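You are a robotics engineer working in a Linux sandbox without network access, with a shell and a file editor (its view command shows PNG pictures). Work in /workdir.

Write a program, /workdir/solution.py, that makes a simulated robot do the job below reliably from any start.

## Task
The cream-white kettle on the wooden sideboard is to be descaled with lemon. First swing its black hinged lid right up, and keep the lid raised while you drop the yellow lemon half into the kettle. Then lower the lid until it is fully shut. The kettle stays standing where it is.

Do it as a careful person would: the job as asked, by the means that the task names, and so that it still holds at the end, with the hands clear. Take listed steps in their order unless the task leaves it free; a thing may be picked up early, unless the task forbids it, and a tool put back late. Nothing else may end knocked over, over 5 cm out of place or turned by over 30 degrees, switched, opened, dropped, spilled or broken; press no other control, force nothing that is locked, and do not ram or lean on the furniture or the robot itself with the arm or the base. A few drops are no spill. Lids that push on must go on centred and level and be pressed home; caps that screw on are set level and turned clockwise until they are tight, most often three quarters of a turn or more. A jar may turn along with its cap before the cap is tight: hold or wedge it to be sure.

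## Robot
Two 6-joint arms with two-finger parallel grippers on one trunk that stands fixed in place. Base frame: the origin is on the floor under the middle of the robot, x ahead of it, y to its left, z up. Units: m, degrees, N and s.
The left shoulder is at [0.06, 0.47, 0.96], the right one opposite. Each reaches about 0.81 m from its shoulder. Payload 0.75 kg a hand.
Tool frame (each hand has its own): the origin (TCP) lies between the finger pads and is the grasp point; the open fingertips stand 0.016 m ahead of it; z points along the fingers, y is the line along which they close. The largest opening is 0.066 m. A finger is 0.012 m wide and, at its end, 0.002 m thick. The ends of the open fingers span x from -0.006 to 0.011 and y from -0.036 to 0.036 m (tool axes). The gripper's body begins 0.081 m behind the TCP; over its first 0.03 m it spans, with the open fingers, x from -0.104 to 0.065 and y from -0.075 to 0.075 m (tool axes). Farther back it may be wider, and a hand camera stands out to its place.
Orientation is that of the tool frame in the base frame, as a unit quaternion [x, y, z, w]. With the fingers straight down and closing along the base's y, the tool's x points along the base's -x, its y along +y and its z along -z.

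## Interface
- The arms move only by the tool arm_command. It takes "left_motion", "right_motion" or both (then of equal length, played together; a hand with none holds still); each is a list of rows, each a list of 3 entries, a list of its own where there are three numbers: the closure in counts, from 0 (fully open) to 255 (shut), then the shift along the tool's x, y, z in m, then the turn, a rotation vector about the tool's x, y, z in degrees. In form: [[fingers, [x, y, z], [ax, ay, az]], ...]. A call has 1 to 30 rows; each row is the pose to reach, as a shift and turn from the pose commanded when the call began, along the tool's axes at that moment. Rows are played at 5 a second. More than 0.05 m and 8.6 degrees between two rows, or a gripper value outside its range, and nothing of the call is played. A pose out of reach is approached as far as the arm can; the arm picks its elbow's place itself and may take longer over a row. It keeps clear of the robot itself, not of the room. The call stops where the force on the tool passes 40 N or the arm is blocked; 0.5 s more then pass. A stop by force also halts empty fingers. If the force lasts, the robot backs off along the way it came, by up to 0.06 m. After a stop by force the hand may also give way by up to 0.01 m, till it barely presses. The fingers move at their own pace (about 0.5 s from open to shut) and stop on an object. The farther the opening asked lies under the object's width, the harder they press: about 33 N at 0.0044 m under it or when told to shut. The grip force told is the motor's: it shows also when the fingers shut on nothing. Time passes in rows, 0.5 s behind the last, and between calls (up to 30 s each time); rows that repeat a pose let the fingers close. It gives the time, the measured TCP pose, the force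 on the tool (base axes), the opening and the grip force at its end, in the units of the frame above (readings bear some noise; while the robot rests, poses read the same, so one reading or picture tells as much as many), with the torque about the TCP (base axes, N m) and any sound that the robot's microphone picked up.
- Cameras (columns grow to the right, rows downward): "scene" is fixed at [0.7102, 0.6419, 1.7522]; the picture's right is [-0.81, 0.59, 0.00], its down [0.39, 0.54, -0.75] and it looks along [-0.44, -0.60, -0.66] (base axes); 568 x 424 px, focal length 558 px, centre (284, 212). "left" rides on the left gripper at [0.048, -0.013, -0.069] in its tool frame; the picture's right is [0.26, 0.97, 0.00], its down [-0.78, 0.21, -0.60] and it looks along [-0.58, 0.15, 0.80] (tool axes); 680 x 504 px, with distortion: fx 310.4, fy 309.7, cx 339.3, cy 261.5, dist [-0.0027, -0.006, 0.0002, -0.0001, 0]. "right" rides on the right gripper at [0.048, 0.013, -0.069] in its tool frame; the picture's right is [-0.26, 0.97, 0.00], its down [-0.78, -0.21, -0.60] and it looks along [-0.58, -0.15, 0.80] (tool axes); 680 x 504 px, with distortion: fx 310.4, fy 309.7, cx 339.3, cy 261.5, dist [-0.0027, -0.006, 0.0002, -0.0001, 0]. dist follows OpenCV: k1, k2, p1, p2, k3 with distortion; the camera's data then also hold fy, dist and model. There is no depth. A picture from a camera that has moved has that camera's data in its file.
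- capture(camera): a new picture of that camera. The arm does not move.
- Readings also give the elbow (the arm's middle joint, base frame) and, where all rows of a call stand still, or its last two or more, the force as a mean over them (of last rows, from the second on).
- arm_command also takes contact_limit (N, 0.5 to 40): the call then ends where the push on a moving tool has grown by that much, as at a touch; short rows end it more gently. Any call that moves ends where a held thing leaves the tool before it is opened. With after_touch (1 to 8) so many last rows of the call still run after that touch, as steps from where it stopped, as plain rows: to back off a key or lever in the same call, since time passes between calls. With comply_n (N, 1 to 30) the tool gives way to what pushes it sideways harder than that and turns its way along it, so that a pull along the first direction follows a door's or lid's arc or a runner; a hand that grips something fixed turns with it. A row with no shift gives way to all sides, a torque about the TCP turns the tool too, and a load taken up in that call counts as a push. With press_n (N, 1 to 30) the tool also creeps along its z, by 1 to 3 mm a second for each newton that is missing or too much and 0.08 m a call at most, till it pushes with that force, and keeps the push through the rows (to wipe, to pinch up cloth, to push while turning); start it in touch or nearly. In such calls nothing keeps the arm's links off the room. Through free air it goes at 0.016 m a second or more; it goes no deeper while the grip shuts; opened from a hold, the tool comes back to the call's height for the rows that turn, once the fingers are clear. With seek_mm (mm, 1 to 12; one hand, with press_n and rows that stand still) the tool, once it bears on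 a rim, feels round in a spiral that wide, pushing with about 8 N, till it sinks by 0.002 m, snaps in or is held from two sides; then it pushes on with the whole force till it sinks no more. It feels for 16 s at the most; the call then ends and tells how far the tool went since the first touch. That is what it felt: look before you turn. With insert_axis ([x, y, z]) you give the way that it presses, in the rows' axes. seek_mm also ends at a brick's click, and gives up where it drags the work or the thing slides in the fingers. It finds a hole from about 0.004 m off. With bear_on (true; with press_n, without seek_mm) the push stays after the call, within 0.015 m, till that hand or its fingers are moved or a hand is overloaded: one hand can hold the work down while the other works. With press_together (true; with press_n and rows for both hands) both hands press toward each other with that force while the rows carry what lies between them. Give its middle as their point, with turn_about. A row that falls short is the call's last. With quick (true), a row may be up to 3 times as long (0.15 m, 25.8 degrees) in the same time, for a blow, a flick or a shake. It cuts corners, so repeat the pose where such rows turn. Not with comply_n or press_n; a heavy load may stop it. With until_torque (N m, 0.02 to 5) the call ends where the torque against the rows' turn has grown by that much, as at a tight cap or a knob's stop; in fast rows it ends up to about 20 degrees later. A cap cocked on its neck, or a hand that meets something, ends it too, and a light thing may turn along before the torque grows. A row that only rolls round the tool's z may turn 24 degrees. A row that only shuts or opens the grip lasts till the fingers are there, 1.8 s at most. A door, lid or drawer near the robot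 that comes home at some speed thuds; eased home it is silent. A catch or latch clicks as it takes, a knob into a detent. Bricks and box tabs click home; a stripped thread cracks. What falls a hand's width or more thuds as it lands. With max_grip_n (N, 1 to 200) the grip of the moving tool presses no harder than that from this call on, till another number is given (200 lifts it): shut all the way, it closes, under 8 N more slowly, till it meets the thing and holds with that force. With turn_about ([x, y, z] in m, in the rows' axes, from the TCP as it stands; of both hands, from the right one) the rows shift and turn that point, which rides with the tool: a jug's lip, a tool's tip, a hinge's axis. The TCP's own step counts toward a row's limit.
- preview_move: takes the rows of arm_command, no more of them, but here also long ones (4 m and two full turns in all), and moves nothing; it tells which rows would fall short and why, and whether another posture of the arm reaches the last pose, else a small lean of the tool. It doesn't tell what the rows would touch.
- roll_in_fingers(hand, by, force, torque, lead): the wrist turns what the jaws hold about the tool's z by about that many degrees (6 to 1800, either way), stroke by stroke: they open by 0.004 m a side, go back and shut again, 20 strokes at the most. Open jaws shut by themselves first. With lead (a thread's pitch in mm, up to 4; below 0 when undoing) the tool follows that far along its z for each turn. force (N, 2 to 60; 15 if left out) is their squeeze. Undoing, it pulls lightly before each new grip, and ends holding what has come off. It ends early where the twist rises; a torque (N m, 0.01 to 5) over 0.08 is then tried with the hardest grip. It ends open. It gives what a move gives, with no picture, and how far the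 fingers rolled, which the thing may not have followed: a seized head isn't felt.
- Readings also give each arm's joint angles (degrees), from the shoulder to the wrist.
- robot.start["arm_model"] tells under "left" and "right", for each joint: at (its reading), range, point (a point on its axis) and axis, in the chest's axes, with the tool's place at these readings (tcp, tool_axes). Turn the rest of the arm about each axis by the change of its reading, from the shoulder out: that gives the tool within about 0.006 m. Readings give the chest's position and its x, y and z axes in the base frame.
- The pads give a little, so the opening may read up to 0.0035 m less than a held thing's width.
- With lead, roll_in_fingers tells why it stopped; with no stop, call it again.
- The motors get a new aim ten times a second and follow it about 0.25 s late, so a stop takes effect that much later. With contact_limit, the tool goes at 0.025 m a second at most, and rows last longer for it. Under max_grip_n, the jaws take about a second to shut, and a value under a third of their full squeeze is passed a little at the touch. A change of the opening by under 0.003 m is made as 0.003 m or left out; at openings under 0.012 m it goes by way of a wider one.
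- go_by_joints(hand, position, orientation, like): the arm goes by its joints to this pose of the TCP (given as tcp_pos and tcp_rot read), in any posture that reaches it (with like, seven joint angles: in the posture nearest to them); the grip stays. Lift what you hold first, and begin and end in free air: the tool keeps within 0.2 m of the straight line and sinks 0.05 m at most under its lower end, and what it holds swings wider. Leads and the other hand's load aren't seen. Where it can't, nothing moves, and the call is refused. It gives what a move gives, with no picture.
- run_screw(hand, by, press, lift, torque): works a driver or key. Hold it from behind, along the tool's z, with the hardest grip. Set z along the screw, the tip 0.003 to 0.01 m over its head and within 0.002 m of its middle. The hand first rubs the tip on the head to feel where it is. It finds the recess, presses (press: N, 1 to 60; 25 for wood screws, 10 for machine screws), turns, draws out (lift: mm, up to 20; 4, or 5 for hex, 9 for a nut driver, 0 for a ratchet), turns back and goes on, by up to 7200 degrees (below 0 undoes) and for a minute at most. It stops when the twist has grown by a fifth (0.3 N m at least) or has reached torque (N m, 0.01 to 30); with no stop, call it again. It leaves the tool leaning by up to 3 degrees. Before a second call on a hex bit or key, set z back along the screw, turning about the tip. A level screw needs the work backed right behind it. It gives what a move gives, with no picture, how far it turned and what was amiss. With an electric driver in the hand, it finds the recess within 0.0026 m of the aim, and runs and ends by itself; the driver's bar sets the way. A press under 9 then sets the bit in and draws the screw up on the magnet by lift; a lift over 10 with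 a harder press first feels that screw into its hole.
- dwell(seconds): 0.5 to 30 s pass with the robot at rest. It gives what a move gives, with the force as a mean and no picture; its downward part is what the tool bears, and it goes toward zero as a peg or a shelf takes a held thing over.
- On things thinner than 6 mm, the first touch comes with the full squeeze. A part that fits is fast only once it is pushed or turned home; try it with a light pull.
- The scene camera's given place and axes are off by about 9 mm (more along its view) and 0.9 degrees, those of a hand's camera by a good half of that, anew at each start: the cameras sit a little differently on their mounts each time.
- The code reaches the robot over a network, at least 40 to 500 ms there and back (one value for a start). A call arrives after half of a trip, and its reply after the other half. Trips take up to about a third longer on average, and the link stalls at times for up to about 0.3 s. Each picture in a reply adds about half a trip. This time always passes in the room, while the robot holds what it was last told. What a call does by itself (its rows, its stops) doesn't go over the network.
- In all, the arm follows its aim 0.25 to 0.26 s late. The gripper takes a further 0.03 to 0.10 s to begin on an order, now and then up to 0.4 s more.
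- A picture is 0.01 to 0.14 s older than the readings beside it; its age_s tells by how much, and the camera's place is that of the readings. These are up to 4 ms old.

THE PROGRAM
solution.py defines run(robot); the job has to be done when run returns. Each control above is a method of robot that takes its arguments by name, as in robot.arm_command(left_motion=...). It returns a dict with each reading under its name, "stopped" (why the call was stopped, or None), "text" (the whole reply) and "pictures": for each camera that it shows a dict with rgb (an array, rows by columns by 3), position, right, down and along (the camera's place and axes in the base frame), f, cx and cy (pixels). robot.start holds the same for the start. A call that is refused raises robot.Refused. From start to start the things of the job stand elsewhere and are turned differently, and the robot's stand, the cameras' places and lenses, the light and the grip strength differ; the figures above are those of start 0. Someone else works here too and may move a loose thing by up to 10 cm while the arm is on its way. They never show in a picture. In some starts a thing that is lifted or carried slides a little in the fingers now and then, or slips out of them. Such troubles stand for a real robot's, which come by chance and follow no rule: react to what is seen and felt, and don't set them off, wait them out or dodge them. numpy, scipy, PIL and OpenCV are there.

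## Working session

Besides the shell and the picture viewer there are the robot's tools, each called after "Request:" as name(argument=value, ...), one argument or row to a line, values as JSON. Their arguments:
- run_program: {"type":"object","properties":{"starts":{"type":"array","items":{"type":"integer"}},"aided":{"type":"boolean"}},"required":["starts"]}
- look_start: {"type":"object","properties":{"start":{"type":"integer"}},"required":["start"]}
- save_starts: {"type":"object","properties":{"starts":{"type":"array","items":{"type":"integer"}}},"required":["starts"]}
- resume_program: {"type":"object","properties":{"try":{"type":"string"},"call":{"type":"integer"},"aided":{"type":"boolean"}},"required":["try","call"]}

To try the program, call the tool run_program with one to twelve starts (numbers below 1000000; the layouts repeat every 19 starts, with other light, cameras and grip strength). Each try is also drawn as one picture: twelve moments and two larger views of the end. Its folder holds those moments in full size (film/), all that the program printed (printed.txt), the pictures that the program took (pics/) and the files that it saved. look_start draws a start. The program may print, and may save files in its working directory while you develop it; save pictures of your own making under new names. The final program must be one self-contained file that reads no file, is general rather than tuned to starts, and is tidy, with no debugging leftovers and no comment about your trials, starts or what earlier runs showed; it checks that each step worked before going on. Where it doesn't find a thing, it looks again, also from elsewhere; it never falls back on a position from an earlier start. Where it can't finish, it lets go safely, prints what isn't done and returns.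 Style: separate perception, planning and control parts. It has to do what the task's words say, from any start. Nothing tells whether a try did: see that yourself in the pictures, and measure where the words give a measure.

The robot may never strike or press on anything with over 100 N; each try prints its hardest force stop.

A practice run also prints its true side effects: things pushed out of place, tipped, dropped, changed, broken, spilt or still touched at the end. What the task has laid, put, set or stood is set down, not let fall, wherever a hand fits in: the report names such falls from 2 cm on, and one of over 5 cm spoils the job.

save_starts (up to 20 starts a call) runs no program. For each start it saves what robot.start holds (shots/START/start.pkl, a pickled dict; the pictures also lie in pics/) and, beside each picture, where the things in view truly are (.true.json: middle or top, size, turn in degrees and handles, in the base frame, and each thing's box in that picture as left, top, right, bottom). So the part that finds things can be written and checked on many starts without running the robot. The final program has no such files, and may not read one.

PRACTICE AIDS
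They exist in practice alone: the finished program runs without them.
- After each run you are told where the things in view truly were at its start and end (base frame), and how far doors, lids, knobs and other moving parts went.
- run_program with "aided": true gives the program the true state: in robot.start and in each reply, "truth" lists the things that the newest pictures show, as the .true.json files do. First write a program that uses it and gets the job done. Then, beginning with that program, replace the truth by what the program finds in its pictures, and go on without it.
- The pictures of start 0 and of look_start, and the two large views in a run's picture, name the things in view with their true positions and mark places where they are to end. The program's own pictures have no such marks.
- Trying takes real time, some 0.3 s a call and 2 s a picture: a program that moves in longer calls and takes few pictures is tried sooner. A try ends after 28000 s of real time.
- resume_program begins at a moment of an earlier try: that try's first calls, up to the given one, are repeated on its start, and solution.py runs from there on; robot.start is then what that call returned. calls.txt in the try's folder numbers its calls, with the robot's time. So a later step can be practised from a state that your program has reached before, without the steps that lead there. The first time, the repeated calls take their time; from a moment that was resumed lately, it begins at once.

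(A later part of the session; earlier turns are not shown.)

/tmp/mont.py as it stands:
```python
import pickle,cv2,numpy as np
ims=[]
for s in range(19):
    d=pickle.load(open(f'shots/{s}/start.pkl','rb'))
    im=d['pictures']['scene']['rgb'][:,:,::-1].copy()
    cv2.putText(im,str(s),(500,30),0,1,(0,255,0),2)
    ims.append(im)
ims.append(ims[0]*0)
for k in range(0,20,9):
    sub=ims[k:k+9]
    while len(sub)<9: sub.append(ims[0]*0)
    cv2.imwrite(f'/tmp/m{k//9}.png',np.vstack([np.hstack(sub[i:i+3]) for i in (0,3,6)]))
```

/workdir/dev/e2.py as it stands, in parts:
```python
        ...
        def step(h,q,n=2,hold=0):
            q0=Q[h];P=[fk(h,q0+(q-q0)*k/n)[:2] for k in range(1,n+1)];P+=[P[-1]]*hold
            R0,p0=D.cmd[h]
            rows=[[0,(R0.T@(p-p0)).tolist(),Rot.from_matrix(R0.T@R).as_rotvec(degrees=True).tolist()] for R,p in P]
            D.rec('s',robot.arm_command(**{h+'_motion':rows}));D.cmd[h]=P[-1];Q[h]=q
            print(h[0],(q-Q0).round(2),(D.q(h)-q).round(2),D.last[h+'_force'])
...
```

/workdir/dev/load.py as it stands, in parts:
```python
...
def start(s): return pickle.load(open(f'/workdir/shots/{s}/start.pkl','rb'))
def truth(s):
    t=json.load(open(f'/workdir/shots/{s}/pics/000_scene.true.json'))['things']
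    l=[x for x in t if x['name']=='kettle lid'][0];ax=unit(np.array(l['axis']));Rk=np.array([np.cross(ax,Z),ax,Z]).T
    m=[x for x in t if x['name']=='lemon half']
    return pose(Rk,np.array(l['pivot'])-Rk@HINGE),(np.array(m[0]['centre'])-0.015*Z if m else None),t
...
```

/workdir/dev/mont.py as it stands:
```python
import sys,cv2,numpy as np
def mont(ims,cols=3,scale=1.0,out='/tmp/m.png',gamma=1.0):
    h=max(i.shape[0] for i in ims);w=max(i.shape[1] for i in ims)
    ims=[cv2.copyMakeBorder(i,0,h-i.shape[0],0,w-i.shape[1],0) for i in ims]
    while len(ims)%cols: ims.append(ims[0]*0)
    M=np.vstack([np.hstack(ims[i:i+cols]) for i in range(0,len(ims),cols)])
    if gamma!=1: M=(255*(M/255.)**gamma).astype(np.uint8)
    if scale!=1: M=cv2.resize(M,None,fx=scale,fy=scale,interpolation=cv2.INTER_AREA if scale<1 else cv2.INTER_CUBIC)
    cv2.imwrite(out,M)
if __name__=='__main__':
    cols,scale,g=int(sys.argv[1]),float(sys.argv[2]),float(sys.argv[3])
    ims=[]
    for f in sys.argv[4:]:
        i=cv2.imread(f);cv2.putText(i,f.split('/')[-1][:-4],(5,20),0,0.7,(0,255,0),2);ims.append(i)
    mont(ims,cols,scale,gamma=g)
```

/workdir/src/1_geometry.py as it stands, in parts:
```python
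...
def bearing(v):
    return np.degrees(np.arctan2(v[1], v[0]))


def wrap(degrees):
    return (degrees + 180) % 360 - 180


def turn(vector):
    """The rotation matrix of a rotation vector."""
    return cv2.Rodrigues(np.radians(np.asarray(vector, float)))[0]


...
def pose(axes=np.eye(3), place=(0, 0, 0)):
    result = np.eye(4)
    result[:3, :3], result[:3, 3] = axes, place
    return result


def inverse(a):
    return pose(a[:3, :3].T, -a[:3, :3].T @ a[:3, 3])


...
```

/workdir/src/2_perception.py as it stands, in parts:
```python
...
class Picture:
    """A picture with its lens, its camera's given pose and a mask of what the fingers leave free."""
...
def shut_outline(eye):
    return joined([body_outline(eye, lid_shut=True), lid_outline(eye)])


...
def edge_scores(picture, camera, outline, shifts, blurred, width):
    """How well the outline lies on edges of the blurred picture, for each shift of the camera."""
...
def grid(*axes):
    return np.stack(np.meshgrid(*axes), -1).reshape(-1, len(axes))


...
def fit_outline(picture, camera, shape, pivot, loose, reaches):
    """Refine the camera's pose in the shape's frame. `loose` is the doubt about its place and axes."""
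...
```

```bash
cd /workdir; ls; cat src/1_geometry.py
```

```text
dev
pics
runs
shots
solution.py
src
start0
"""Descale the kettle: one hand holds the lid up by its knob, the other drops the lemon half in.

Poses are 4 x 4 matrices, lengths metres, angles degrees. The kettle's frame stands on the
sideboard under the middle of the body, with x toward the hinge and the handle, and z up.
"""
from collections import namedtuple
from itertools import product

import cv2
import numpy as np
from scipy.optimize import least_squares
from scipy.spatial import cKDTree
from scipy.spatial.transform import Rotation

# ----------------------------------------------------------------------------------------------
# Geometry: the things, the hand and the arm
# ----------------------------------------------------------------------------------------------

X, Y, Z = np.eye(3)

TOP_HEIGHT = 0.9
RIM_RADIUS, RIM_HEIGHT = 0.0564, 0.1945
LID_RADIUS, LID_HEIGHT, LID_FRONT = 0.0561, 0.199, -0.0398
HINGE = np.array([0.0625, 0.0, 0.199])
KNOB = np.array([-0.0111, 0.0, 0.2217])
KNOB_RADIUS = 0.0117
LID_OPEN = 82.0
LEMON_RADIUS = 0.029

OPENING = 0.066
TIP_AHEAD = 0.016
UPPER_ARM, FOREARM, HAND_LENGTH, UPPER_ARM_BEND = 0.30585, 0.3, 0.1997, 11.227
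SHOULDER = {"left": np.array([0.06, 0.47, 0.96]), "right": np.array([0.06, -0.47, 0.96])}
SENSE = {"left": -1.0, "right": 1.0}
JOINT_LOW = np.array([-175.0, -104.0, 2.0, -175.0, -105.0, -175.0])
JOINT_HIGH = np.array([175.0, 70.0, 178.0, 175.0, 126.0, 175.0])


def unit(v):
    return v / np.maximum(np.linalg.norm(v, axis=-1, keepdims=True), 1e-12)


def dot(a, b):
    return (a * b).sum(-1)


def ring(degrees):
    """Level unit vectors at these bearings."""
    a = np.radians(degrees)
    return np.stack([np.cos(a), np.sin(a), 0 * a], -1)


def bearing(v):
    return np.degrees(np.arctan2(v[1], v[0]))


def wrap(degrees):
    return (degrees + 180) % 360 - 180


def turn(vector):
    """The rotation matrix of a rotation vector."""
    return cv2.Rodrigues(np.radians(np.asarray(vector, float)))[0]


def turn_of(matrix):
    return Rotation.from_matrix(matrix[:3, :3]).as_rotvec(degrees=True)


def pose(axes=np.eye(3), place=(0, 0, 0)):
    result = np.eye(4)
    result[:3, :3], result[:3, 3] = axes, place
    return result


def inverse(a):
    return pose(a[:3, :3].T, -a[:3, :3].T @ a[:3, 3])


def carry(a, points):
    return points @ a[:3, :3].T + a[:3, 3]


def shifted(a, shift):
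    return pose(a[:3, :3], a[:3, 3] + shift)


def turned_about(point, vector):
    axes = turn(vector)
    return pose(axes, point - axes @ point)


def between(a, b, share):
    axes = a[:3, :3] @ turn(share * turn_of(inverse(a) @ b))
    return pose(axes, a[:3, 3] + share * (b[:3, 3] - a[:3, 3]))


def gap(a, b):
    """The distance and the angle between two poses."""
    return np.linalg.norm(a[:3, 3] - b[:3, 3]), np.linalg.norm(turn_of(inverse(a) @ b))


def pointing(heading, dip, roll=0.0):
    """Tool axes for fingers that point along a heading and dip; with no roll the camera is on top."""
    return turn(heading * Z) @ turn((90 + dip) * Y) @ turn((180 + roll) * Z)


def lid_swing(angle):
    return turned_about(HINGE, angle * Y)


def body_radius(height):
    return np.minimum(0.0813 - 0.108 * height, 0.078)


def rim_curve(degrees):
    """Points of the rim, and how far each belongs to the spout."""
    spout = np.exp(-np.abs(wrap(degrees - 180) / 14.7) ** 1.5)[:, None]
    return ring(degrees) * (RIM_RADIUS + 0.0188 * spout) + (RIM_HEIGHT + 0.0036 * spout) * Z, spout[:, 0]


def handle_curve():
    far, top, bottom, bend = 0.1243, 0.1784, 0.0396, 0.0322
    arc = np.radians(np.linspace(10, 80, 5))
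    x = np.r_[np.linspace(0.072, far - bend, 4), far - bend + bend * np.sin(arc), np.full(10, far),
              far - bend + bend * np.cos(arc), far - bend, 0.086]
    z = np.r_[np.full(4, top), top - bend + bend * np.cos(arc), np.linspace(top - bend, bottom + bend, 10),
              bottom + bend - bend * np.sin(arc), bottom, bottom]
    return np.stack([x, 0 * x, z], 1)


def tool_pose(side, joints):
    waist, shoulder, elbow, forearm_roll, wrist, roll = joints
    sense = SENSE[side]
    base = turn(sense * waist * Z)
    upper = base @ turn((shoulder + UPPER_ARM_BEND) * Y)
    lower = base @ turn((shoulder + elbow) * Y)
    hand = lower @ turn(sense * forearm_roll * Z) @ turn(wrist * Y) @ turn(sense * roll * Z)
    return pose(hand, SHOULDER[side] + UPPER_ARM * upper[:, 2] + FOREARM * lower[:, 2] + HAND_LENGTH * hand[:, 2])


def wrist_place(tool):
    return tool[:3, 3] - HAND_LENGTH * tool[:3, 2]


def stretch(side, tool):
    return np.linalg.norm(wrist_place(tool) - SHOULDER[side])


def joints_for(side, tool, flipped=False):
    """The joint angles for a tool pose, elbow up, with the wrist bent one way or the other.

    A pose out of reach gives the nearly stretched arm that points at it.
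    """
    to_wrist = wrist_place(tool) - SHOULDER[side]
    span = np.clip(np.linalg.norm(to_wrist), 0.05, UPPER_ARM + FOREARM - 0.002)
    bend = np.degrees(np.arccos((span ** 2 - UPPER_ARM ** 2 - FOREARM ** 2) / (2 * UPPER_ARM * FOREARM)))
    lift = np.degrees(np.arccos((span ** 2 + UPPER_ARM ** 2 - FOREARM ** 2) / (2 * UPPER_ARM * span)))
    lean = np.degrees(np.arctan2(np.hypot(*to_wrist[:2]), to_wrist[2])) - lift
    waist = bearing(to_wrist)
    hand = (turn(waist * Z) @ turn((lean + bend) * Y)).T @ tool[:3, :3]
    way = -1.0 if flipped else 1.0
    forearm_roll = bearing(way * hand[:2, 2])
    wrist = way * np.degrees(np.arccos(np.clip(hand[2, 2], -1, 1)))
    roll = bearing(way * hand[2, :2] * [-1, 1])
    sense = SENSE[side]
    return np.array([sense * waist, lean - UPPER_ARM_BEND, bend + UPPER_ARM_BEND,
                     sense * forearm_roll, wrist, sense * roll])
```

```bash
cd /workdir; cat src/2_perception.py; cat dev/load.py dev/tp.py
```

```text
# ----------------------------------------------------------------------------------------------
# Perception: outlines of known shapes are laid on the pictures' edges
# ----------------------------------------------------------------------------------------------

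# The step in colour (red, green, blue) across an edge, from the thing outward.
DARK = (0.6, 0.3, 0.1)
CREAM = (-0.1, -0.3, -0.6)
YELLOW = (0.5, -1.3, 0.8)
FAINT = (0.0, 0.0, 0.0)

Outline = namedtuple("Outline", "points tangents outward step")
Fit = namedtuple("Fit", "camera support count")


class Picture:
    """A picture with its lens, its camera's given pose and a mask of what the fingers leave free."""

    def __init__(self, data):
        self.rgb = np.asarray(data["rgb"])[..., :3].astype(np.float32) / 255
        u, _, vt = np.linalg.svd(np.array([data["right"], data["down"], data["along"]], float).T)
        self.pose = pose(u @ vt, data["position"])
        self.focal = np.array([data["f"], data.get("fy", data["f"])], float)
        self.centre = np.array([data["cx"], data["cy"]], float)
        self.radial = np.asarray(data.get("dist", (0, 0)), float)[:2]
        self.tone = cv2.GaussianBlur(np.sqrt(self.rgb), (0, 0), 0.8)
        self.free = np.zeros(self.rgb.shape[:2], np.float32)
        self.free[4:-4, 4:-4] = 1

    def bulge(self, flat):
        r2 = np.minimum(dot(flat, flat), 3)[..., None]
        return 1 + self.radial[0] * r2 + self.radial[1] * r2 ** 2

    def project(self, camera, points):
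        local = (points - camera[:3, 3]) @ camera[:3, :3]
        flat = local[..., :2] / np.maximum(local[..., 2:], 1e-3)
        return flat * self.bulge(flat) * self.focal + self.centre

    def ray(self, camera, pixel):
        flat = (np.asarray(pixel, float) - self.centre) / self.focal
        return camera[:3, :3] @ unit(np.r_[flat / self.bulge(flat), 1.0])

    def trace(self, camera, outline):
        """The outline's pixels and their outward normals."""
        pixels = self.project(camera, outline.points)
        normals = unit(self.project(camera, outline.points + 1e-4 * outline.tangents) - pixels)[:, ::-1] * [1, -1]
        outward = self.project(camera, outline.points + 1e-4 * outline.outward) - pixels
        return pixels, normals * np.sign(dot(normals, outward))[:, None]

    def hide_fingers(self, mount, opening):
        for sign in (-1, 1):
            _, lower, upper = (self.project(mount, edge) for edge in finger_edges(opening, sign))
            ways = [unit(edge[-1] - edge[0]) for edge in (lower, upper)]
            corners = np.array([lower[0] + 2000 * ways[0], lower[0] - 6 * ways[0],
                                upper[0] - 6 * ways[1], upper[0] + 2000 * ways[1]]).astype(np.int32)
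            cv2.fillPoly(self.free, [corners], 0)
            cv2.polylines(self.free, [corners], True, 0, 12)


def sample(image, pixels):
    pixels = np.clip(pixels, -10, 2000).astype(np.float32)
    shape = pixels.shape[:-1]
    pixels = pixels.reshape(-1, shape[-1], 2)
    values = cv2.remap(image, pixels[..., 0], pixels[..., 1], cv2.INTER_LINEAR, borderMode=cv2.BORDER_REPLICATE)
    return values.reshape(shape + image.shape[2:])


def stroke(points, outward, step, keep=True):
    """A piece of outline along a run of points."""
    parts = (points, unit(np.gradient(points, axis=0)), np.broadcast_to(outward, points.shape),
             np.broadcast_to(step, points.shape))
    return Outline(*(part[np.broadcast_to(keep, len(points))] for part in parts))


def tube_stroke(line, radius, eye, toward, step, keep=True, inward=False):
    """The edge of a tube round a line as seen from the eye, on the side that `toward` names."""
    across = unit(np.cross(np.gradient(line, axis=0), eye - line))
    across *= np.sign(dot(across, toward))[:, None]
    return stroke(line + radius * across, -across if inward else across, step, keep)


def joined(strokes):
    return Outline(*(np.vstack(parts) for parts in zip(*strokes)))


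def kept(outline, keep):
    return Outline(*(part[keep] for part in outline))


def moved(outline, by):
    axes = by[:3, :3].T
    return Outline(carry(by, outline.points), outline.tangents @ axes, outline.outward @ axes, outline.step)


def finger_edges(opening, sign):
    """A finger's tip, lower inner and upper outer edge, in the tool frame."""
    top = np.array([0.0088, opening / 2 - 0.0002, TIP_AHEAD])
    bottom = top - 0.0097 * X
    back = np.linspace(0.003, 0.05, 24)[:, None]
    edges = (np.linspace(top, bottom, 8)[1:-1], bottom + back * [-0.351, 0.0945, -1],
             top + 0.002 * Y + 0.8 * back * [0.207, 0.414, -1])
    return [edge * [1, sign, 1] for edge in edges]


def finger_outline(_eye):
    return joined([stroke(edge, outward, DARK) for sign in (-1, 1)
                   for edge, outward in zip(finger_edges(OPENING, sign), (-sign * Y, -sign * Y, X + sign * Y))])


def unhidden(outline, eye):
    """The outline without what lies behind the kettle's body."""
    sight = outline.points[:, None] + unit(eye - outline.points)[:, None] * np.linspace(0.006, 0.25, 30)[:, None]
    inside = np.hypot(sight[..., 0], sight[..., 1]) < body_radius(sight[..., 2]) - 0.002
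    return kept(outline, ~(inside & (sight[..., 2] < RIM_HEIGHT)).any(1))


def body_outline(eye, lid_shut=False):
    """The kettle without its lid: sides, foot, rim, handle and water gauge."""
    heights = np.linspace(0.035, 0.185, 24)
    radii = body_radius(heights)
    grazing = (radii - 0.108 * (eye[2] - heights)) / np.hypot(*eye[:2])
    strokes = []
    for sign in (-1, 1):
        out = ring(bearing(eye) + sign * np.degrees(np.arccos(np.clip(grazing, -1, 1))))
        keep = (np.abs(grazing) < 0.95) & ((heights < 0.14) | (out[:, 0] > -0.5))
        strokes.append(stroke(out * radii[:, None] + heights[:, None] * Z, out, CREAM, keep))

    bearings = np.arange(-177.0, 180, 6)
    foot = 0.078 * ring(bearings) + 0.0162 * Z
    beside_switch = np.abs(bearings + 60) > 15
    strokes.append(stroke(foot, -Z, CREAM, (dot(ring(bearings), unit(eye - foot)) > 0.15) & beside_switch))

    bearings = np.arange(2.0, 360, 4)
    rim, spout = rim_curve(bearings)
    out = np.cross(unit(np.gradient(rim, axis=0)), Z)
    facing, beside_hinge = dot(out, unit(eye - rim)), np.abs(wrap(bearings)) > 21
    near = (facing > 0.15) & beside_hinge & (spout < 0.7)
    far = ((facing < -0.1) | (spout > 0.7)) & beside_hinge & (spout > (0.1 if lid_shut else -1))
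    strokes += [tube_stroke(rim, 0.002, eye, out, CREAM, near, inward=True),
                tube_stroke(rim, 0.002, eye, out, DARK, far)]

    handle = handle_curve()
    across = np.cross(unit(np.gradient(handle, axis=0)), unit(eye - handle))
    strokes += [tube_stroke(handle, 0.0108, eye, sign * across, DARK, dot(across, across) > 0.3) for sign in (-1, 1)]

    out = ring(-102.2)
    along = np.cross(Z, out)
    if dot(out, unit(eye - 0.07 * out - 0.09 * Z)) > 0.25:
        def gauge(sideways, height):
            return np.outer(body_radius(height) - 0.0009, out) + np.outer(sideways, along) + np.outer(height, Z)
        for sign, end in ((-1, 0.0333), (1, 0.1441)):
            strokes += [stroke(gauge(np.full(10, sign * 0.0123), np.linspace(0.042, 0.135, 10)), sign * along, DARK),
                        stroke(gauge(np.linspace(-0.007, 0.007, 3), np.full(3, end)), sign * Z, DARK)]
    return unhidden(joined(strokes), eye)


def lid_outline(eye, angle=0.0):
    """The lid at an opening angle: its round edge, its straight front edge and the knob."""
    swing = lid_swing(angle)
    local = carry(inverse(swing), eye)
    raised = angle > 15
    out = ring(np.arange(-129.0, 130, 6))
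    edge = LID_RADIUS * out + [0.0009, 0, LID_HEIGHT]
    keep = (out[:, 0] < 0.93) & (raised | (dot(out, local - edge) < 0))
    front = np.linspace([LID_FRONT, -0.035, LID_HEIGHT], [LID_FRONT, 0.035, LID_HEIGHT], 12)
    strokes = [tube_stroke(edge, 0.002, local, out, DARK, keep),
               tube_stroke(front, 0.002, local, -X, DARK if raised else FAINT)]
    if local[2] > LID_HEIGHT:
        sideways = unit(np.cross(local - KNOB, Z))
        bearings = np.arange(-54.0, 235, 12)
        out = ring(bearings)[:, :2] @ [sideways, np.cross(sideways, unit(local - KNOB))]
        level = out * [1, 1, 0]
        cap = KNOB + 0.0067 * level / np.sqrt(dot(level, level) + 0.003)[:, None] + 0.005 * out
        strokes.append(stroke(cap, out, FAINT))
    return moved(joined(strokes), swing)


def shut_outline(eye):
    return joined([body_outline(eye, lid_shut=True), lid_outline(eye)])


def lemon_outline(eye, up=Z):
    """The lemon half about the middle of its cut face, with its dome toward `up`."""
    distance = np.linalg.norm(eye)
    sight = eye / distance
    circle = ring(np.arange(0.0, 360, 6))[:, :2]

    def round_about(axis):
        first = unit(np.cross(axis, [0.48, 0.6, 0.64]))
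        return circle @ [first, np.cross(axis, first)]

    share = LEMON_RADIUS / distance
    dome = np.sqrt(1 - share ** 2) * round_about(sight) + share * sight
    cut = round_about(up)
    on_outline = (dot(cut, eye) > LEMON_RADIUS) == (dot(up, eye) > 0)
    return joined([stroke(LEMON_RADIUS * dome, dome, YELLOW, dot(dome, up) > 0),
                   stroke(LEMON_RADIUS * cut, cut - 0.0 * up, YELLOW, on_outline)])


def nearest_edges(picture, pixels, normals, step, reach):
    """For each pixel the offset of the best edge along its normal, and that edge's weight (0 to 1)."""
    offsets = np.arange(-reach - 1, reach + 1.01, 0.5)
    lines = pixels[:, None] + normals[:, None] * offsets[:, None]
    beside = normals[:, None, ::-1] * [1, -1]
    tones = sum(sample(picture.tone, lines + k * beside) for k in (-1, 0, 1)) / 3
    change, offsets = tones[:, 4:] - tones[:, :-4], offsets[2:-2]
    strength = np.where(step.any(1)[:, None], dot(change, step[:, None]), 2 * np.linalg.norm(change, axis=-1))
    best = np.clip((strength * np.exp(-0.6 * (offsets / reach) ** 2)).argmax(1), 1, len(offsets) - 2)
    before, peak, after = (strength[np.arange(len(best)), best + k] for k in (-1, 0, 1))
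    fraction = np.clip(0.5 * (before - after) / np.minimum(before - 2 * peak + after, -1e-6), -1, 1)
    return offsets[best] + 0.5 * fraction, np.clip((peak - 0.02) / 0.06, 0, 1)


def edge_scores(picture, camera, outline, shifts, blurred, width):
    """How well the outline lies on edges of the blurred picture, for each shift of the camera."""
    outline = kept(outline, outline.step.any(1))
    _, normals = picture.trace(camera, outline)
    pixels = picture.project(camera, outline.points - shifts[:, None])
    change = sample(blurred, pixels + width * normals) - sample(blurred, pixels - width * normals)
    return (np.tanh(dot(change, outline.step) / 0.1) * sample(picture.free, pixels)).mean(1)


def grid(*axes):
    return np.stack(np.meshgrid(*axes), -1).reshape(-1, len(axes))


def search_outline(picture, camera, shape, middle, sideways, depth, steps=25):
    """Shift the camera across and along its line of sight to where the shape fits best."""
    sight = middle - camera[:3, 3]
    first = unit(np.cross(sight, camera[:3, 1]))
    across = np.linspace(-sideways, sideways, steps)
    shifts = grid(across, across, np.linspace(-depth, depth, 9)) @ [first, unit(np.cross(sight, first)), unit(sight)]
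    width = max(1.5, sideways / steps * picture.focal[0] / np.linalg.norm(sight))
    blurred = cv2.GaussianBlur(picture.tone, (0, 0), width)
    return shifted(camera, shifts[edge_scores(picture, camera, shape(camera[:3, 3]), shifts, blurred, width).argmax()])


def fit_outline(picture, camera, shape, pivot, loose, reaches):
    """Refine the camera's pose in the shape's frame. `loose` is the doubt about its place and axes."""
    doubt = np.repeat(loose, 3)
    change = np.zeros(6)

    def varied(by):
        return shifted(turned_about(pivot, (by * doubt)[3:]) @ camera, (by * doubt)[:3])

    def matches(reach):
        outline = shape(varied(change)[:3, 3])
        outline = kept(outline, sample(picture.free, picture.project(varied(change), outline.points)) > 0.5)
        if len(outline.points) < 10:
            return None
        pixels, normals = picture.trace(varied(change), outline)
        return (outline.points, pixels, normals) + nearest_edges(picture, pixels, normals, outline.step, reach)

    for reach in reaches:
        found = matches(reach)
        if found is None:
            return Fit(camera, 0.0, 0)
        points, pixels, normals, offsets, weights = found

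        def misfit(by):
            miss = dot(picture.project(varied(by), points) - pixels, normals) - offsets
            return np.r_[0.6 * weights * np.sign(miss) * np.sqrt(np.log1p((miss / max(0.7, reach / 6)) ** 2)), by]

        change = least_squares(misfit, change + 1e-3, max_nfev=15).x
    found = matches(4)
    if found is None:
        return Fit(camera, 0.0, 0)
    on_edge = (np.abs(found[3]) < 1.5) & (found[4] > 0.3)
    return Fit(varied(change), on_edge.mean(), on_edge.sum())


def find_mount(pictures, given):
    """The hand camera's true pose in the tool frame, from the open fingers in its pictures."""
    picture = Picture(pictures[0])
    picture.tone = np.mean([Picture(data).tone for data in pictures], axis=0)
    tips = TIP_AHEAD * Z
    mount = search_outline(picture, given, finger_outline, tips, 0.016, 0.016, steps=33)
    return fit_outline(picture, mount, finger_outline, mount[:3, 3], (0.005, 0.5), (10, 6, 3, 2))


def find_kettle(picture):
    """The pose of the shut kettle anywhere on the sideboard, and the share of its outline seen."""
    def best_near(place, yaw, spread, steps, width, blurred):
        kettle = pose(turn(yaw * Z), place)
        camera = inverse(kettle) @ picture.pose
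        shifts = grid(*[np.linspace(-spread, spread, steps)] * 2, [0.0])
        scores = edge_scores(picture, camera, shut_outline(camera[:3, 3]), -shifts @ kettle[:3, :3], blurred, width)
        return scores.max(), tuple(place + shifts[scores.argmax()]), yaw

    coarse, fine = (cv2.GaussianBlur(picture.tone, (0, 0), width) for width in (3.0, 1.5))
    blocks = grid(np.arange(0.27, 0.76, 0.12), np.arange(-0.42, 0.43, 0.12), [TOP_HEIGHT])
    rough = sorted(max(best_near(block, yaw, 0.055, 12, 3.0, coarse) for yaw in range(0, 360, 45)) for block in blocks)
    close = sorted(best_near(np.array(place), yaw, 0.02, 9, 1.5, fine)
                   for _, place, _ in rough[-3:] for yaw in range(0, 360, 10))
    fits = []
    for _, place, yaw in close[-3:]:
        camera = inverse(pose(turn(yaw * Z), place)) @ picture.pose
        fits.append(fit_outline(picture, camera, shut_outline, 0.1 * Z, (0.02, 3.0), (5, 3, 3, 2)))
    fit = max(fits, key=lambda f: f.support)
    seen = picture.pose @ inverse(fit.camera)
    place = on_level(picture.pose[:3, 3], carry(seen, 0.1 * Z) - picture.pose[:3, 3], TOP_HEIGHT + 0.1)
    place = (place + carry(seen, 0.1 * Z)) / 2
    return pose(turn(bearing(seen[:, 0]) * Z), [*place[:2], TOP_HEIGHT]), fit.support if fit.count > 80 else 0.0


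def on_level(eye, ray, height):
    return eye + ray * (height - eye[2]) / min(ray[2], -1e-6)


def fit_kettle(picture, camera, shape, doubt):
    """A hand camera's pose in the kettle's frame, from a guess that may be off by `doubt`."""
    middle = 0.17 * Z
    starts = [camera, search_outline(picture, camera, shape, middle, doubt, doubt / 2)]
    fits = [fit_outline(picture, start, shape, middle, (0.02, 3.0), (14, 10, 6, 4, 3, 3)) for start in starts]
    return max(fits, key=lambda f: f.count)


def lid_angle(picture, camera, angles):
    """Of these angles the one at which the lid fits the picture best, and the share of its outline seen."""
    blurred = cv2.GaussianBlur(picture.tone, (0, 0), 1.0)
    eye = camera[:3, 3]
    scores = [edge_scores(picture, camera, lid_outline(eye, angle), np.zeros((1, 3)), blurred, 1.5)[0]
              for angle in angles]
    return angles[int(np.argmax(scores))], max(scores)


def yellow_mask(picture):
    hue, saturation, value = cv2.split(cv2.cvtColor(cv2.GaussianBlur(picture.rgb, (0, 0), 1.0), cv2.COLOR_RGB2HSV))
    return ((hue > 35) & (hue < 68) & (saturation > 0.6) & (value > 0.15)).astype(np.uint8)


def lemon_places(picture, camera):
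    """Where yellow, round patches of the lemon's size lie on the sideboard; the likeliest first."""
    mask = cv2.morphologyEx(yellow_mask(picture), cv2.MORPH_OPEN, np.ones((3, 3)))
    eye, found = camera[:3, 3], []
    for contour in cv2.findContours(mask, cv2.RETR_EXTERNAL, cv2.CHAIN_APPROX_SIMPLE)[0]:
        moments = cv2.moments(cv2.convexHull(contour))
        if moments["m00"] < 60:
            continue
        ray = picture.ray(camera, np.array([moments["m10"], moments["m01"]]) / moments["m00"])
        place = on_level(eye, ray, TOP_HEIGHT + 0.008)
        radius = LEMON_RADIUS * picture.focal[0] / np.linalg.norm(place - eye)
        expected = np.pi * radius ** 2 * (1 - ray[2]) / 2 / dot(ray, camera[:3, 2]) ** 3
        size = moments["m00"] / expected
        solid = cv2.contourArea(contour) / moments["m00"]
        if 0.3 < size < 1.8 and solid > 0.6 and 0.2 < place[0] < 0.85 and abs(place[1]) < 0.75:
            found.append((abs(np.log(size)) + 1 - solid, (*place[:2], TOP_HEIGHT)))
    return [np.array(place) for _, place in sorted(found)]


def fit_lemon(picture, camera, place):
    """The middle of the lemon's foot, whichever way up it lies, and the share of its outline seen."""
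    found = []
    for up, height in ((Z, 0.0), (-Z, LEMON_RADIUS)):
        def shape(eye):
            return lemon_outline(eye, up)

        start = search_outline(picture, shifted(camera, -place - height * Z), shape, 0.01 * up, 0.015, 0.03, steps=15)
        fit = fit_outline(picture, start, shape, np.zeros(3), (0.02, 0.01), (10, 6, 4, 3))
        foot = camera[:3, 3] - fit.camera[:3, 3] - height * Z
        support = fit.support if fit.count >= 20 else 0.0
        found.append((support - 8 * abs(foot[2] - TOP_HEIGHT), support, foot))
    _, support, foot = max(found, key=lambda f: f[0])
    return foot, support


import glob,pickle,json,time,sys
sys.path.insert(0,'/workdir/dev')
exec(''.join(open(f).read() for f in sorted(glob.glob('/workdir/src/[0-9]_*.py'))))
from mont import mont
np.set_printoptions(precision=3,suppress=True,linewidth=200)
def start(s): return pickle.load(open(f'/workdir/shots/{s}/start.pkl','rb'))
def truth(s):
    t=json.load(open(f'/workdir/shots/{s}/pics/000_scene.true.json'))['things']
    l=[x for x in t if x['name']=='kettle lid'][0];ax=unit(np.array(l['axis']));Rk=np.array([np.cross(ax,Z),ax,Z]).T
    m=[x for x in t if x['name']=='lemon half']
    return pose(Rk,np.array(l['pivot'])-Rk@HINGE),(np.array(m[0]['centre'])-0.015*Z if m else None),t
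def read_pose(d,h): return pose(Rotation.from_quat(d[h+'_tcp_rot']).as_matrix(),d[h+'_tcp_pos'])
def overlay(pic,cam,outline,g=0.6):
    im=(255*pic.rgb[:,:,::-1]**g).astype(np.uint8).copy()
    for u in pic.project(cam,outline.points): cv2.circle(im,tuple((np.clip(u,-99,2000)*8).astype(int)),9,(0,255,0),-1,cv2.LINE_AA,3)
    return im
from load import *
import sys
for s in map(int,sys.argv[1:]):
    d=start(s);K,L,_=truth(s);p=Picture(d['pictures']['scene']);t=time.time();k,sup=find_kettle(p);t=time.time()-t
    ls=lemon_places(p,p.pose);ms=[]
    for h in('left','right'):
        g=inverse(read_pose(d,h))@Picture(d['pictures'][h]).pose;f=find_mount([d['pictures'][h]],g);ms.append(((f.camera-g)[:3,3]*1000).round(1).tolist()+[round(float(f.support),2)])
    print(s,'k err',((k-K)[:2,3]*1000).round(0),round(wrap(bearing(k[:,0])-bearing(K[:,0])),1),round(sup,2),round(t,1),'lemon',[((l-L)[:2]*1000).round(0).tolist() for l in ls],ms)
```

```bash
cd /workdir/dev; python3 mont.py 3 1.0 0.8 ../shots/{5,6,13,9,1,0}/pics/000_scene.png; cat mont.py
```

```text
import sys,cv2,numpy as np
def mont(ims,cols=3,scale=1.0,out='/tmp/m.png',gamma=1.0):
    h=max(i.shape[0] for i in ims);w=max(i.shape[1] for i in ims)
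    ims=[cv2.copyMakeBorder(i,0,h-i.shape[0],0,w-i.shape[1],0) for i in ims]
    while len(ims)%cols: ims.append(ims[0]*0)
    M=np.vstack([np.hstack(ims[i:i+cols]) for i in range(0,len(ims),cols)])
    if gamma!=1: M=(255*(M/255.)**gamma).astype(np.uint8)
    if scale!=1: M=cv2.resize(M,None,fx=scale,fy=scale,interpolation=cv2.INTER_AREA if scale<1 else cv2.INTER_CUBIC)
    cv2.imwrite(out,M)
if __name__=='__main__':
    cols,scale,g=int(sys.argv[1]),float(sys.argv[2]),float(sys.argv[3])
    ims=[]
    for f in sys.argv[4:]:
        i=cv2.imread(f);cv2.putText(i,f.split('/')[-1][:-4],(5,20),0,0.7,(0,255,0),2);ims.append(i)
    mont(ims,cols,scale,gamma=g)
```

View /tmp/m.png

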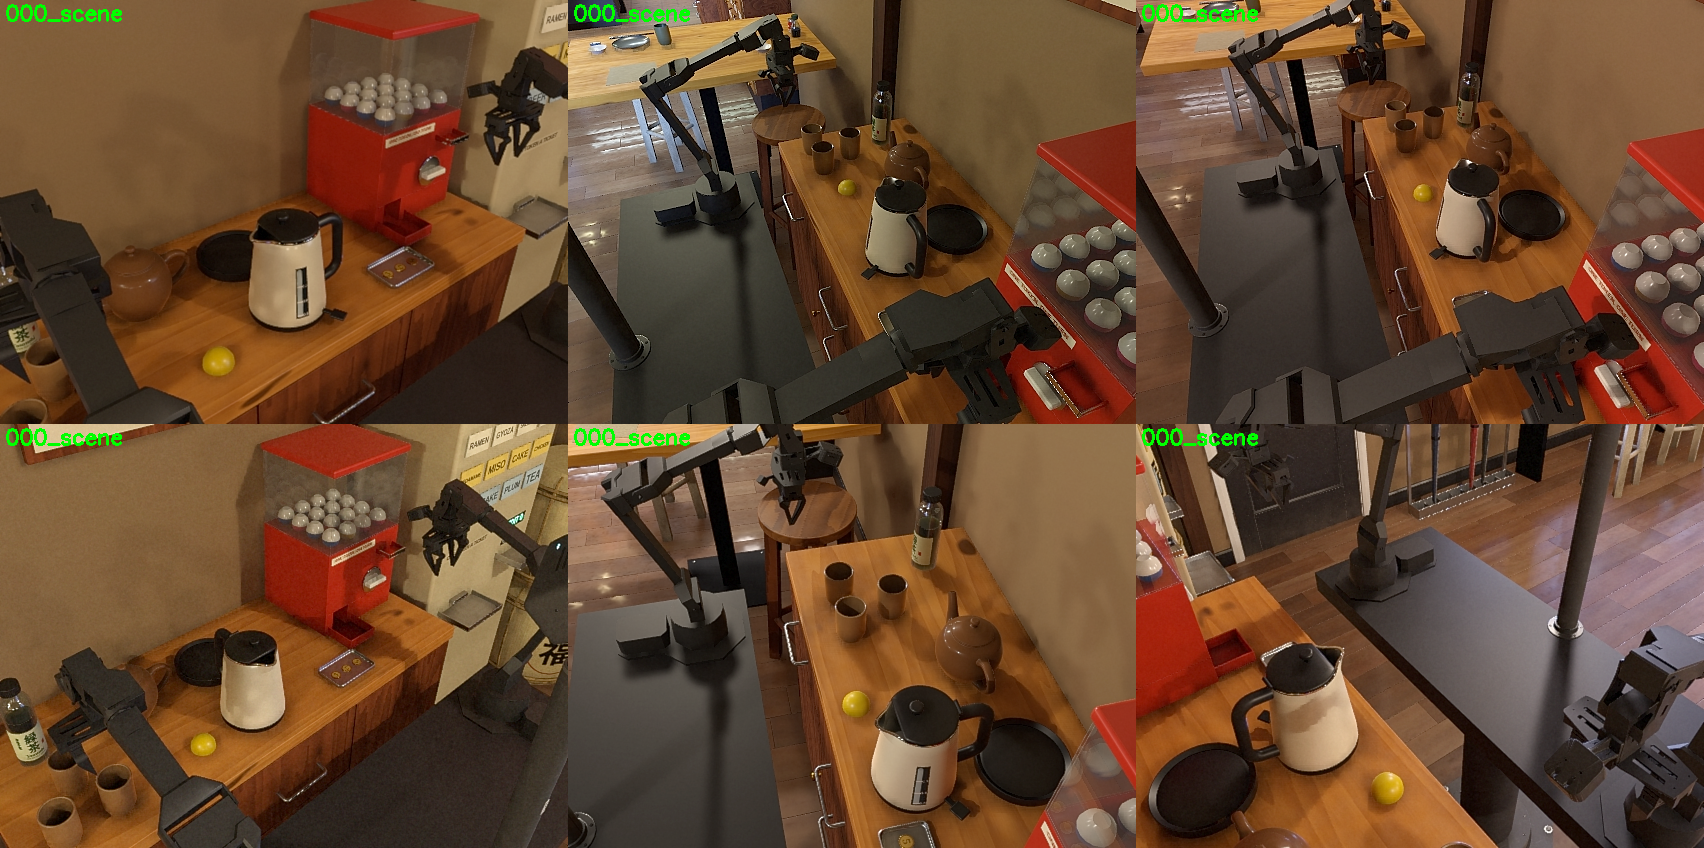

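```bash
cd /workdir/dev; cat > ty.py <<'EOF'
from load import *
import sys
def cands(picture):
    def best_near(place, yaw, spread, steps, width, blurred, bias):
        kettle = pose(turn(yaw * Z), place)
        camera = inverse(kettle) @ picture.pose
        shifts = grid(*[np.linspace(-spread, spread, steps)] * 2, [0.0])
        o=shut_outline(camera[:3, 3])
        scores = (edge_scores(picture, camera, o, -shifts @ kettle[:3, :3], blurred, width)-bias)*o.step.any(1).sum()
        return scores.max(), tuple(place + shifts[scores.argmax()]), yaw
    coarse, fine = (cv2.GaussianBlur(picture.tone, (0, 0), width) for width in (3.0, 1.2))
    blocks = grid(np.arange(0.27, 0.76, 0.12), np.arange(-0.42, 0.43, 0.12), [TOP_HEIGHT])
    rough = sorted(max(best_near(block, yaw, 0.055, 12, 3.0, coarse,0.1) for yaw in range(0, 360, 45)) for block in blocks)
    close=[max(best_near(np.array(place), yaw, 0.02, 11, 1.5, fine,0.15) for _,place,_ in rough[-2:]) for yaw in range(0,360,10)]
    out=[]
    for s,place,yaw in close:
        camera = inverse(pose(turn(yaw * Z), place)) @ picture.pose
        f=fit_outline(picture, camera, shut_outline, 0.1 * Z, (0.02, 3.0), (5, 3, 3, 2))
        seen=picture.pose@inverse(f.camera)
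        out.append((s,yaw,bearing(seen[:,0]),f.support,f.count))
    return np.array(out)
for s in map(int,sys.argv[1:]):
    d=start(s);K,L,_=truth(s);p=Picture(d['pictures']['scene']);o=cands(p);y=bearing(K[:,0])
    good=np.abs(wrap(o[:,2]-y))<8;bad=np.abs(wrap(o[:,2]-y))>20
    sc=o[:,4]-0.7*(o[:,4]/np.maximum(o[:,3],.01)-o[:,4])
    print(s,'coarse good %.0f bad %.0f'%(o[good,0].max(),o[bad,0].max()),'rank',int((o[:,0]>o[good,0].max()).sum()),'count %d %d'%(o[good,4].max(),o[bad,4].max()),'sup %.2f %.2f'%(o[good,3].max(),o[bad,3].max()),'sc %.0f %.0f'%(sc[good].max(),sc[bad].max()),'err %.1f'%wrap(o[sc.argmax(),2]-y),flush=True)
EOF
python3 ty.py 0 1 2 3 4 5 6 7 8 > /tmp/a.txt & python3 ty.py 9 10 11 12 13 14 15 16 17 18 > /tmp/b.txt; wait; cat /tmp/a.txt /tmp/b.txt
```

```text
0 coarse good 121 bad 75 rank 0 count 182 138 sup 0.84 0.70 sc 158 89 err -0.1
1 coarse good 122 bad 77 rank 0 count 195 120 sup 0.86 0.63 sc 172 69 err 0.1
2 coarse good 74 bad 61 rank 0 count 152 128 sup 0.70 0.62 sc 106 66 err 0.2
3 coarse good 61 bad 71 rank 1 count 143 125 sup 0.78 0.65 sc 115 74 err -0.1
4 coarse good 106 bad 80 rank 0 count 164 129 sup 0.78 0.68 sc 131 80 err -1.5
5 coarse good 132 bad 96 rank 0 count 203 134 sup 0.88 0.68 sc 183 84 err 0.2
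6 coarse good 57 bad 59 rank 1 count 157 137 sup 0.78 0.74 sc 126 104 err -0.9
7 coarse good 87 bad 82 rank 0 count 145 133 sup 0.78 0.70 sc 116 85 err 0.0
8 coarse good 130 bad 79 rank 0 count 210 130 sup 0.90 0.62 sc 194 68 err -0.9
9 coarse good 94 bad 94 rank 0 count 151 130 sup 0.78 0.71 sc 121 93 err 1.6
10 coarse good 117 bad 79 rank 0 count 193 130 sup 0.89 0.70 sc 177 91 err -0.3
11 coarse good 131 bad 90 rank 0 count 196 136 sup 0.88 0.67 sc 177 89 err 1.0
12 coarse good 137 bad 99 rank 0 count 208 132 sup 0.88 0.65 sc 188 83 err -0.2
13 coarse good 78 bad 92 rank 6 count 174 142 sup 0.86 0.78 sc 154 115 err -1.6
14 coarse good 86 bad 77 rank 0 count 160 129 sup 0.87 0.67 sc 143 80 err -1.2
15 coarse good 118 bad 76 rank 0 count 185 132 sup 0.85 0.65 sc 163 78 err 0.3
16 coarse good 97 bad 88 rank 0 count 161 136 sup 0.88 0.72 sc 146 89 err -0.4
17 coarse good 120 bad 80 rank 0 count 195 131 sup 0.92 0.71 sc 183 94 err -0.4
18 coarse good 73 bad 58 rank 0 count 142 117 sup 0.79 0.67 sc 115 77 err -0.6
```

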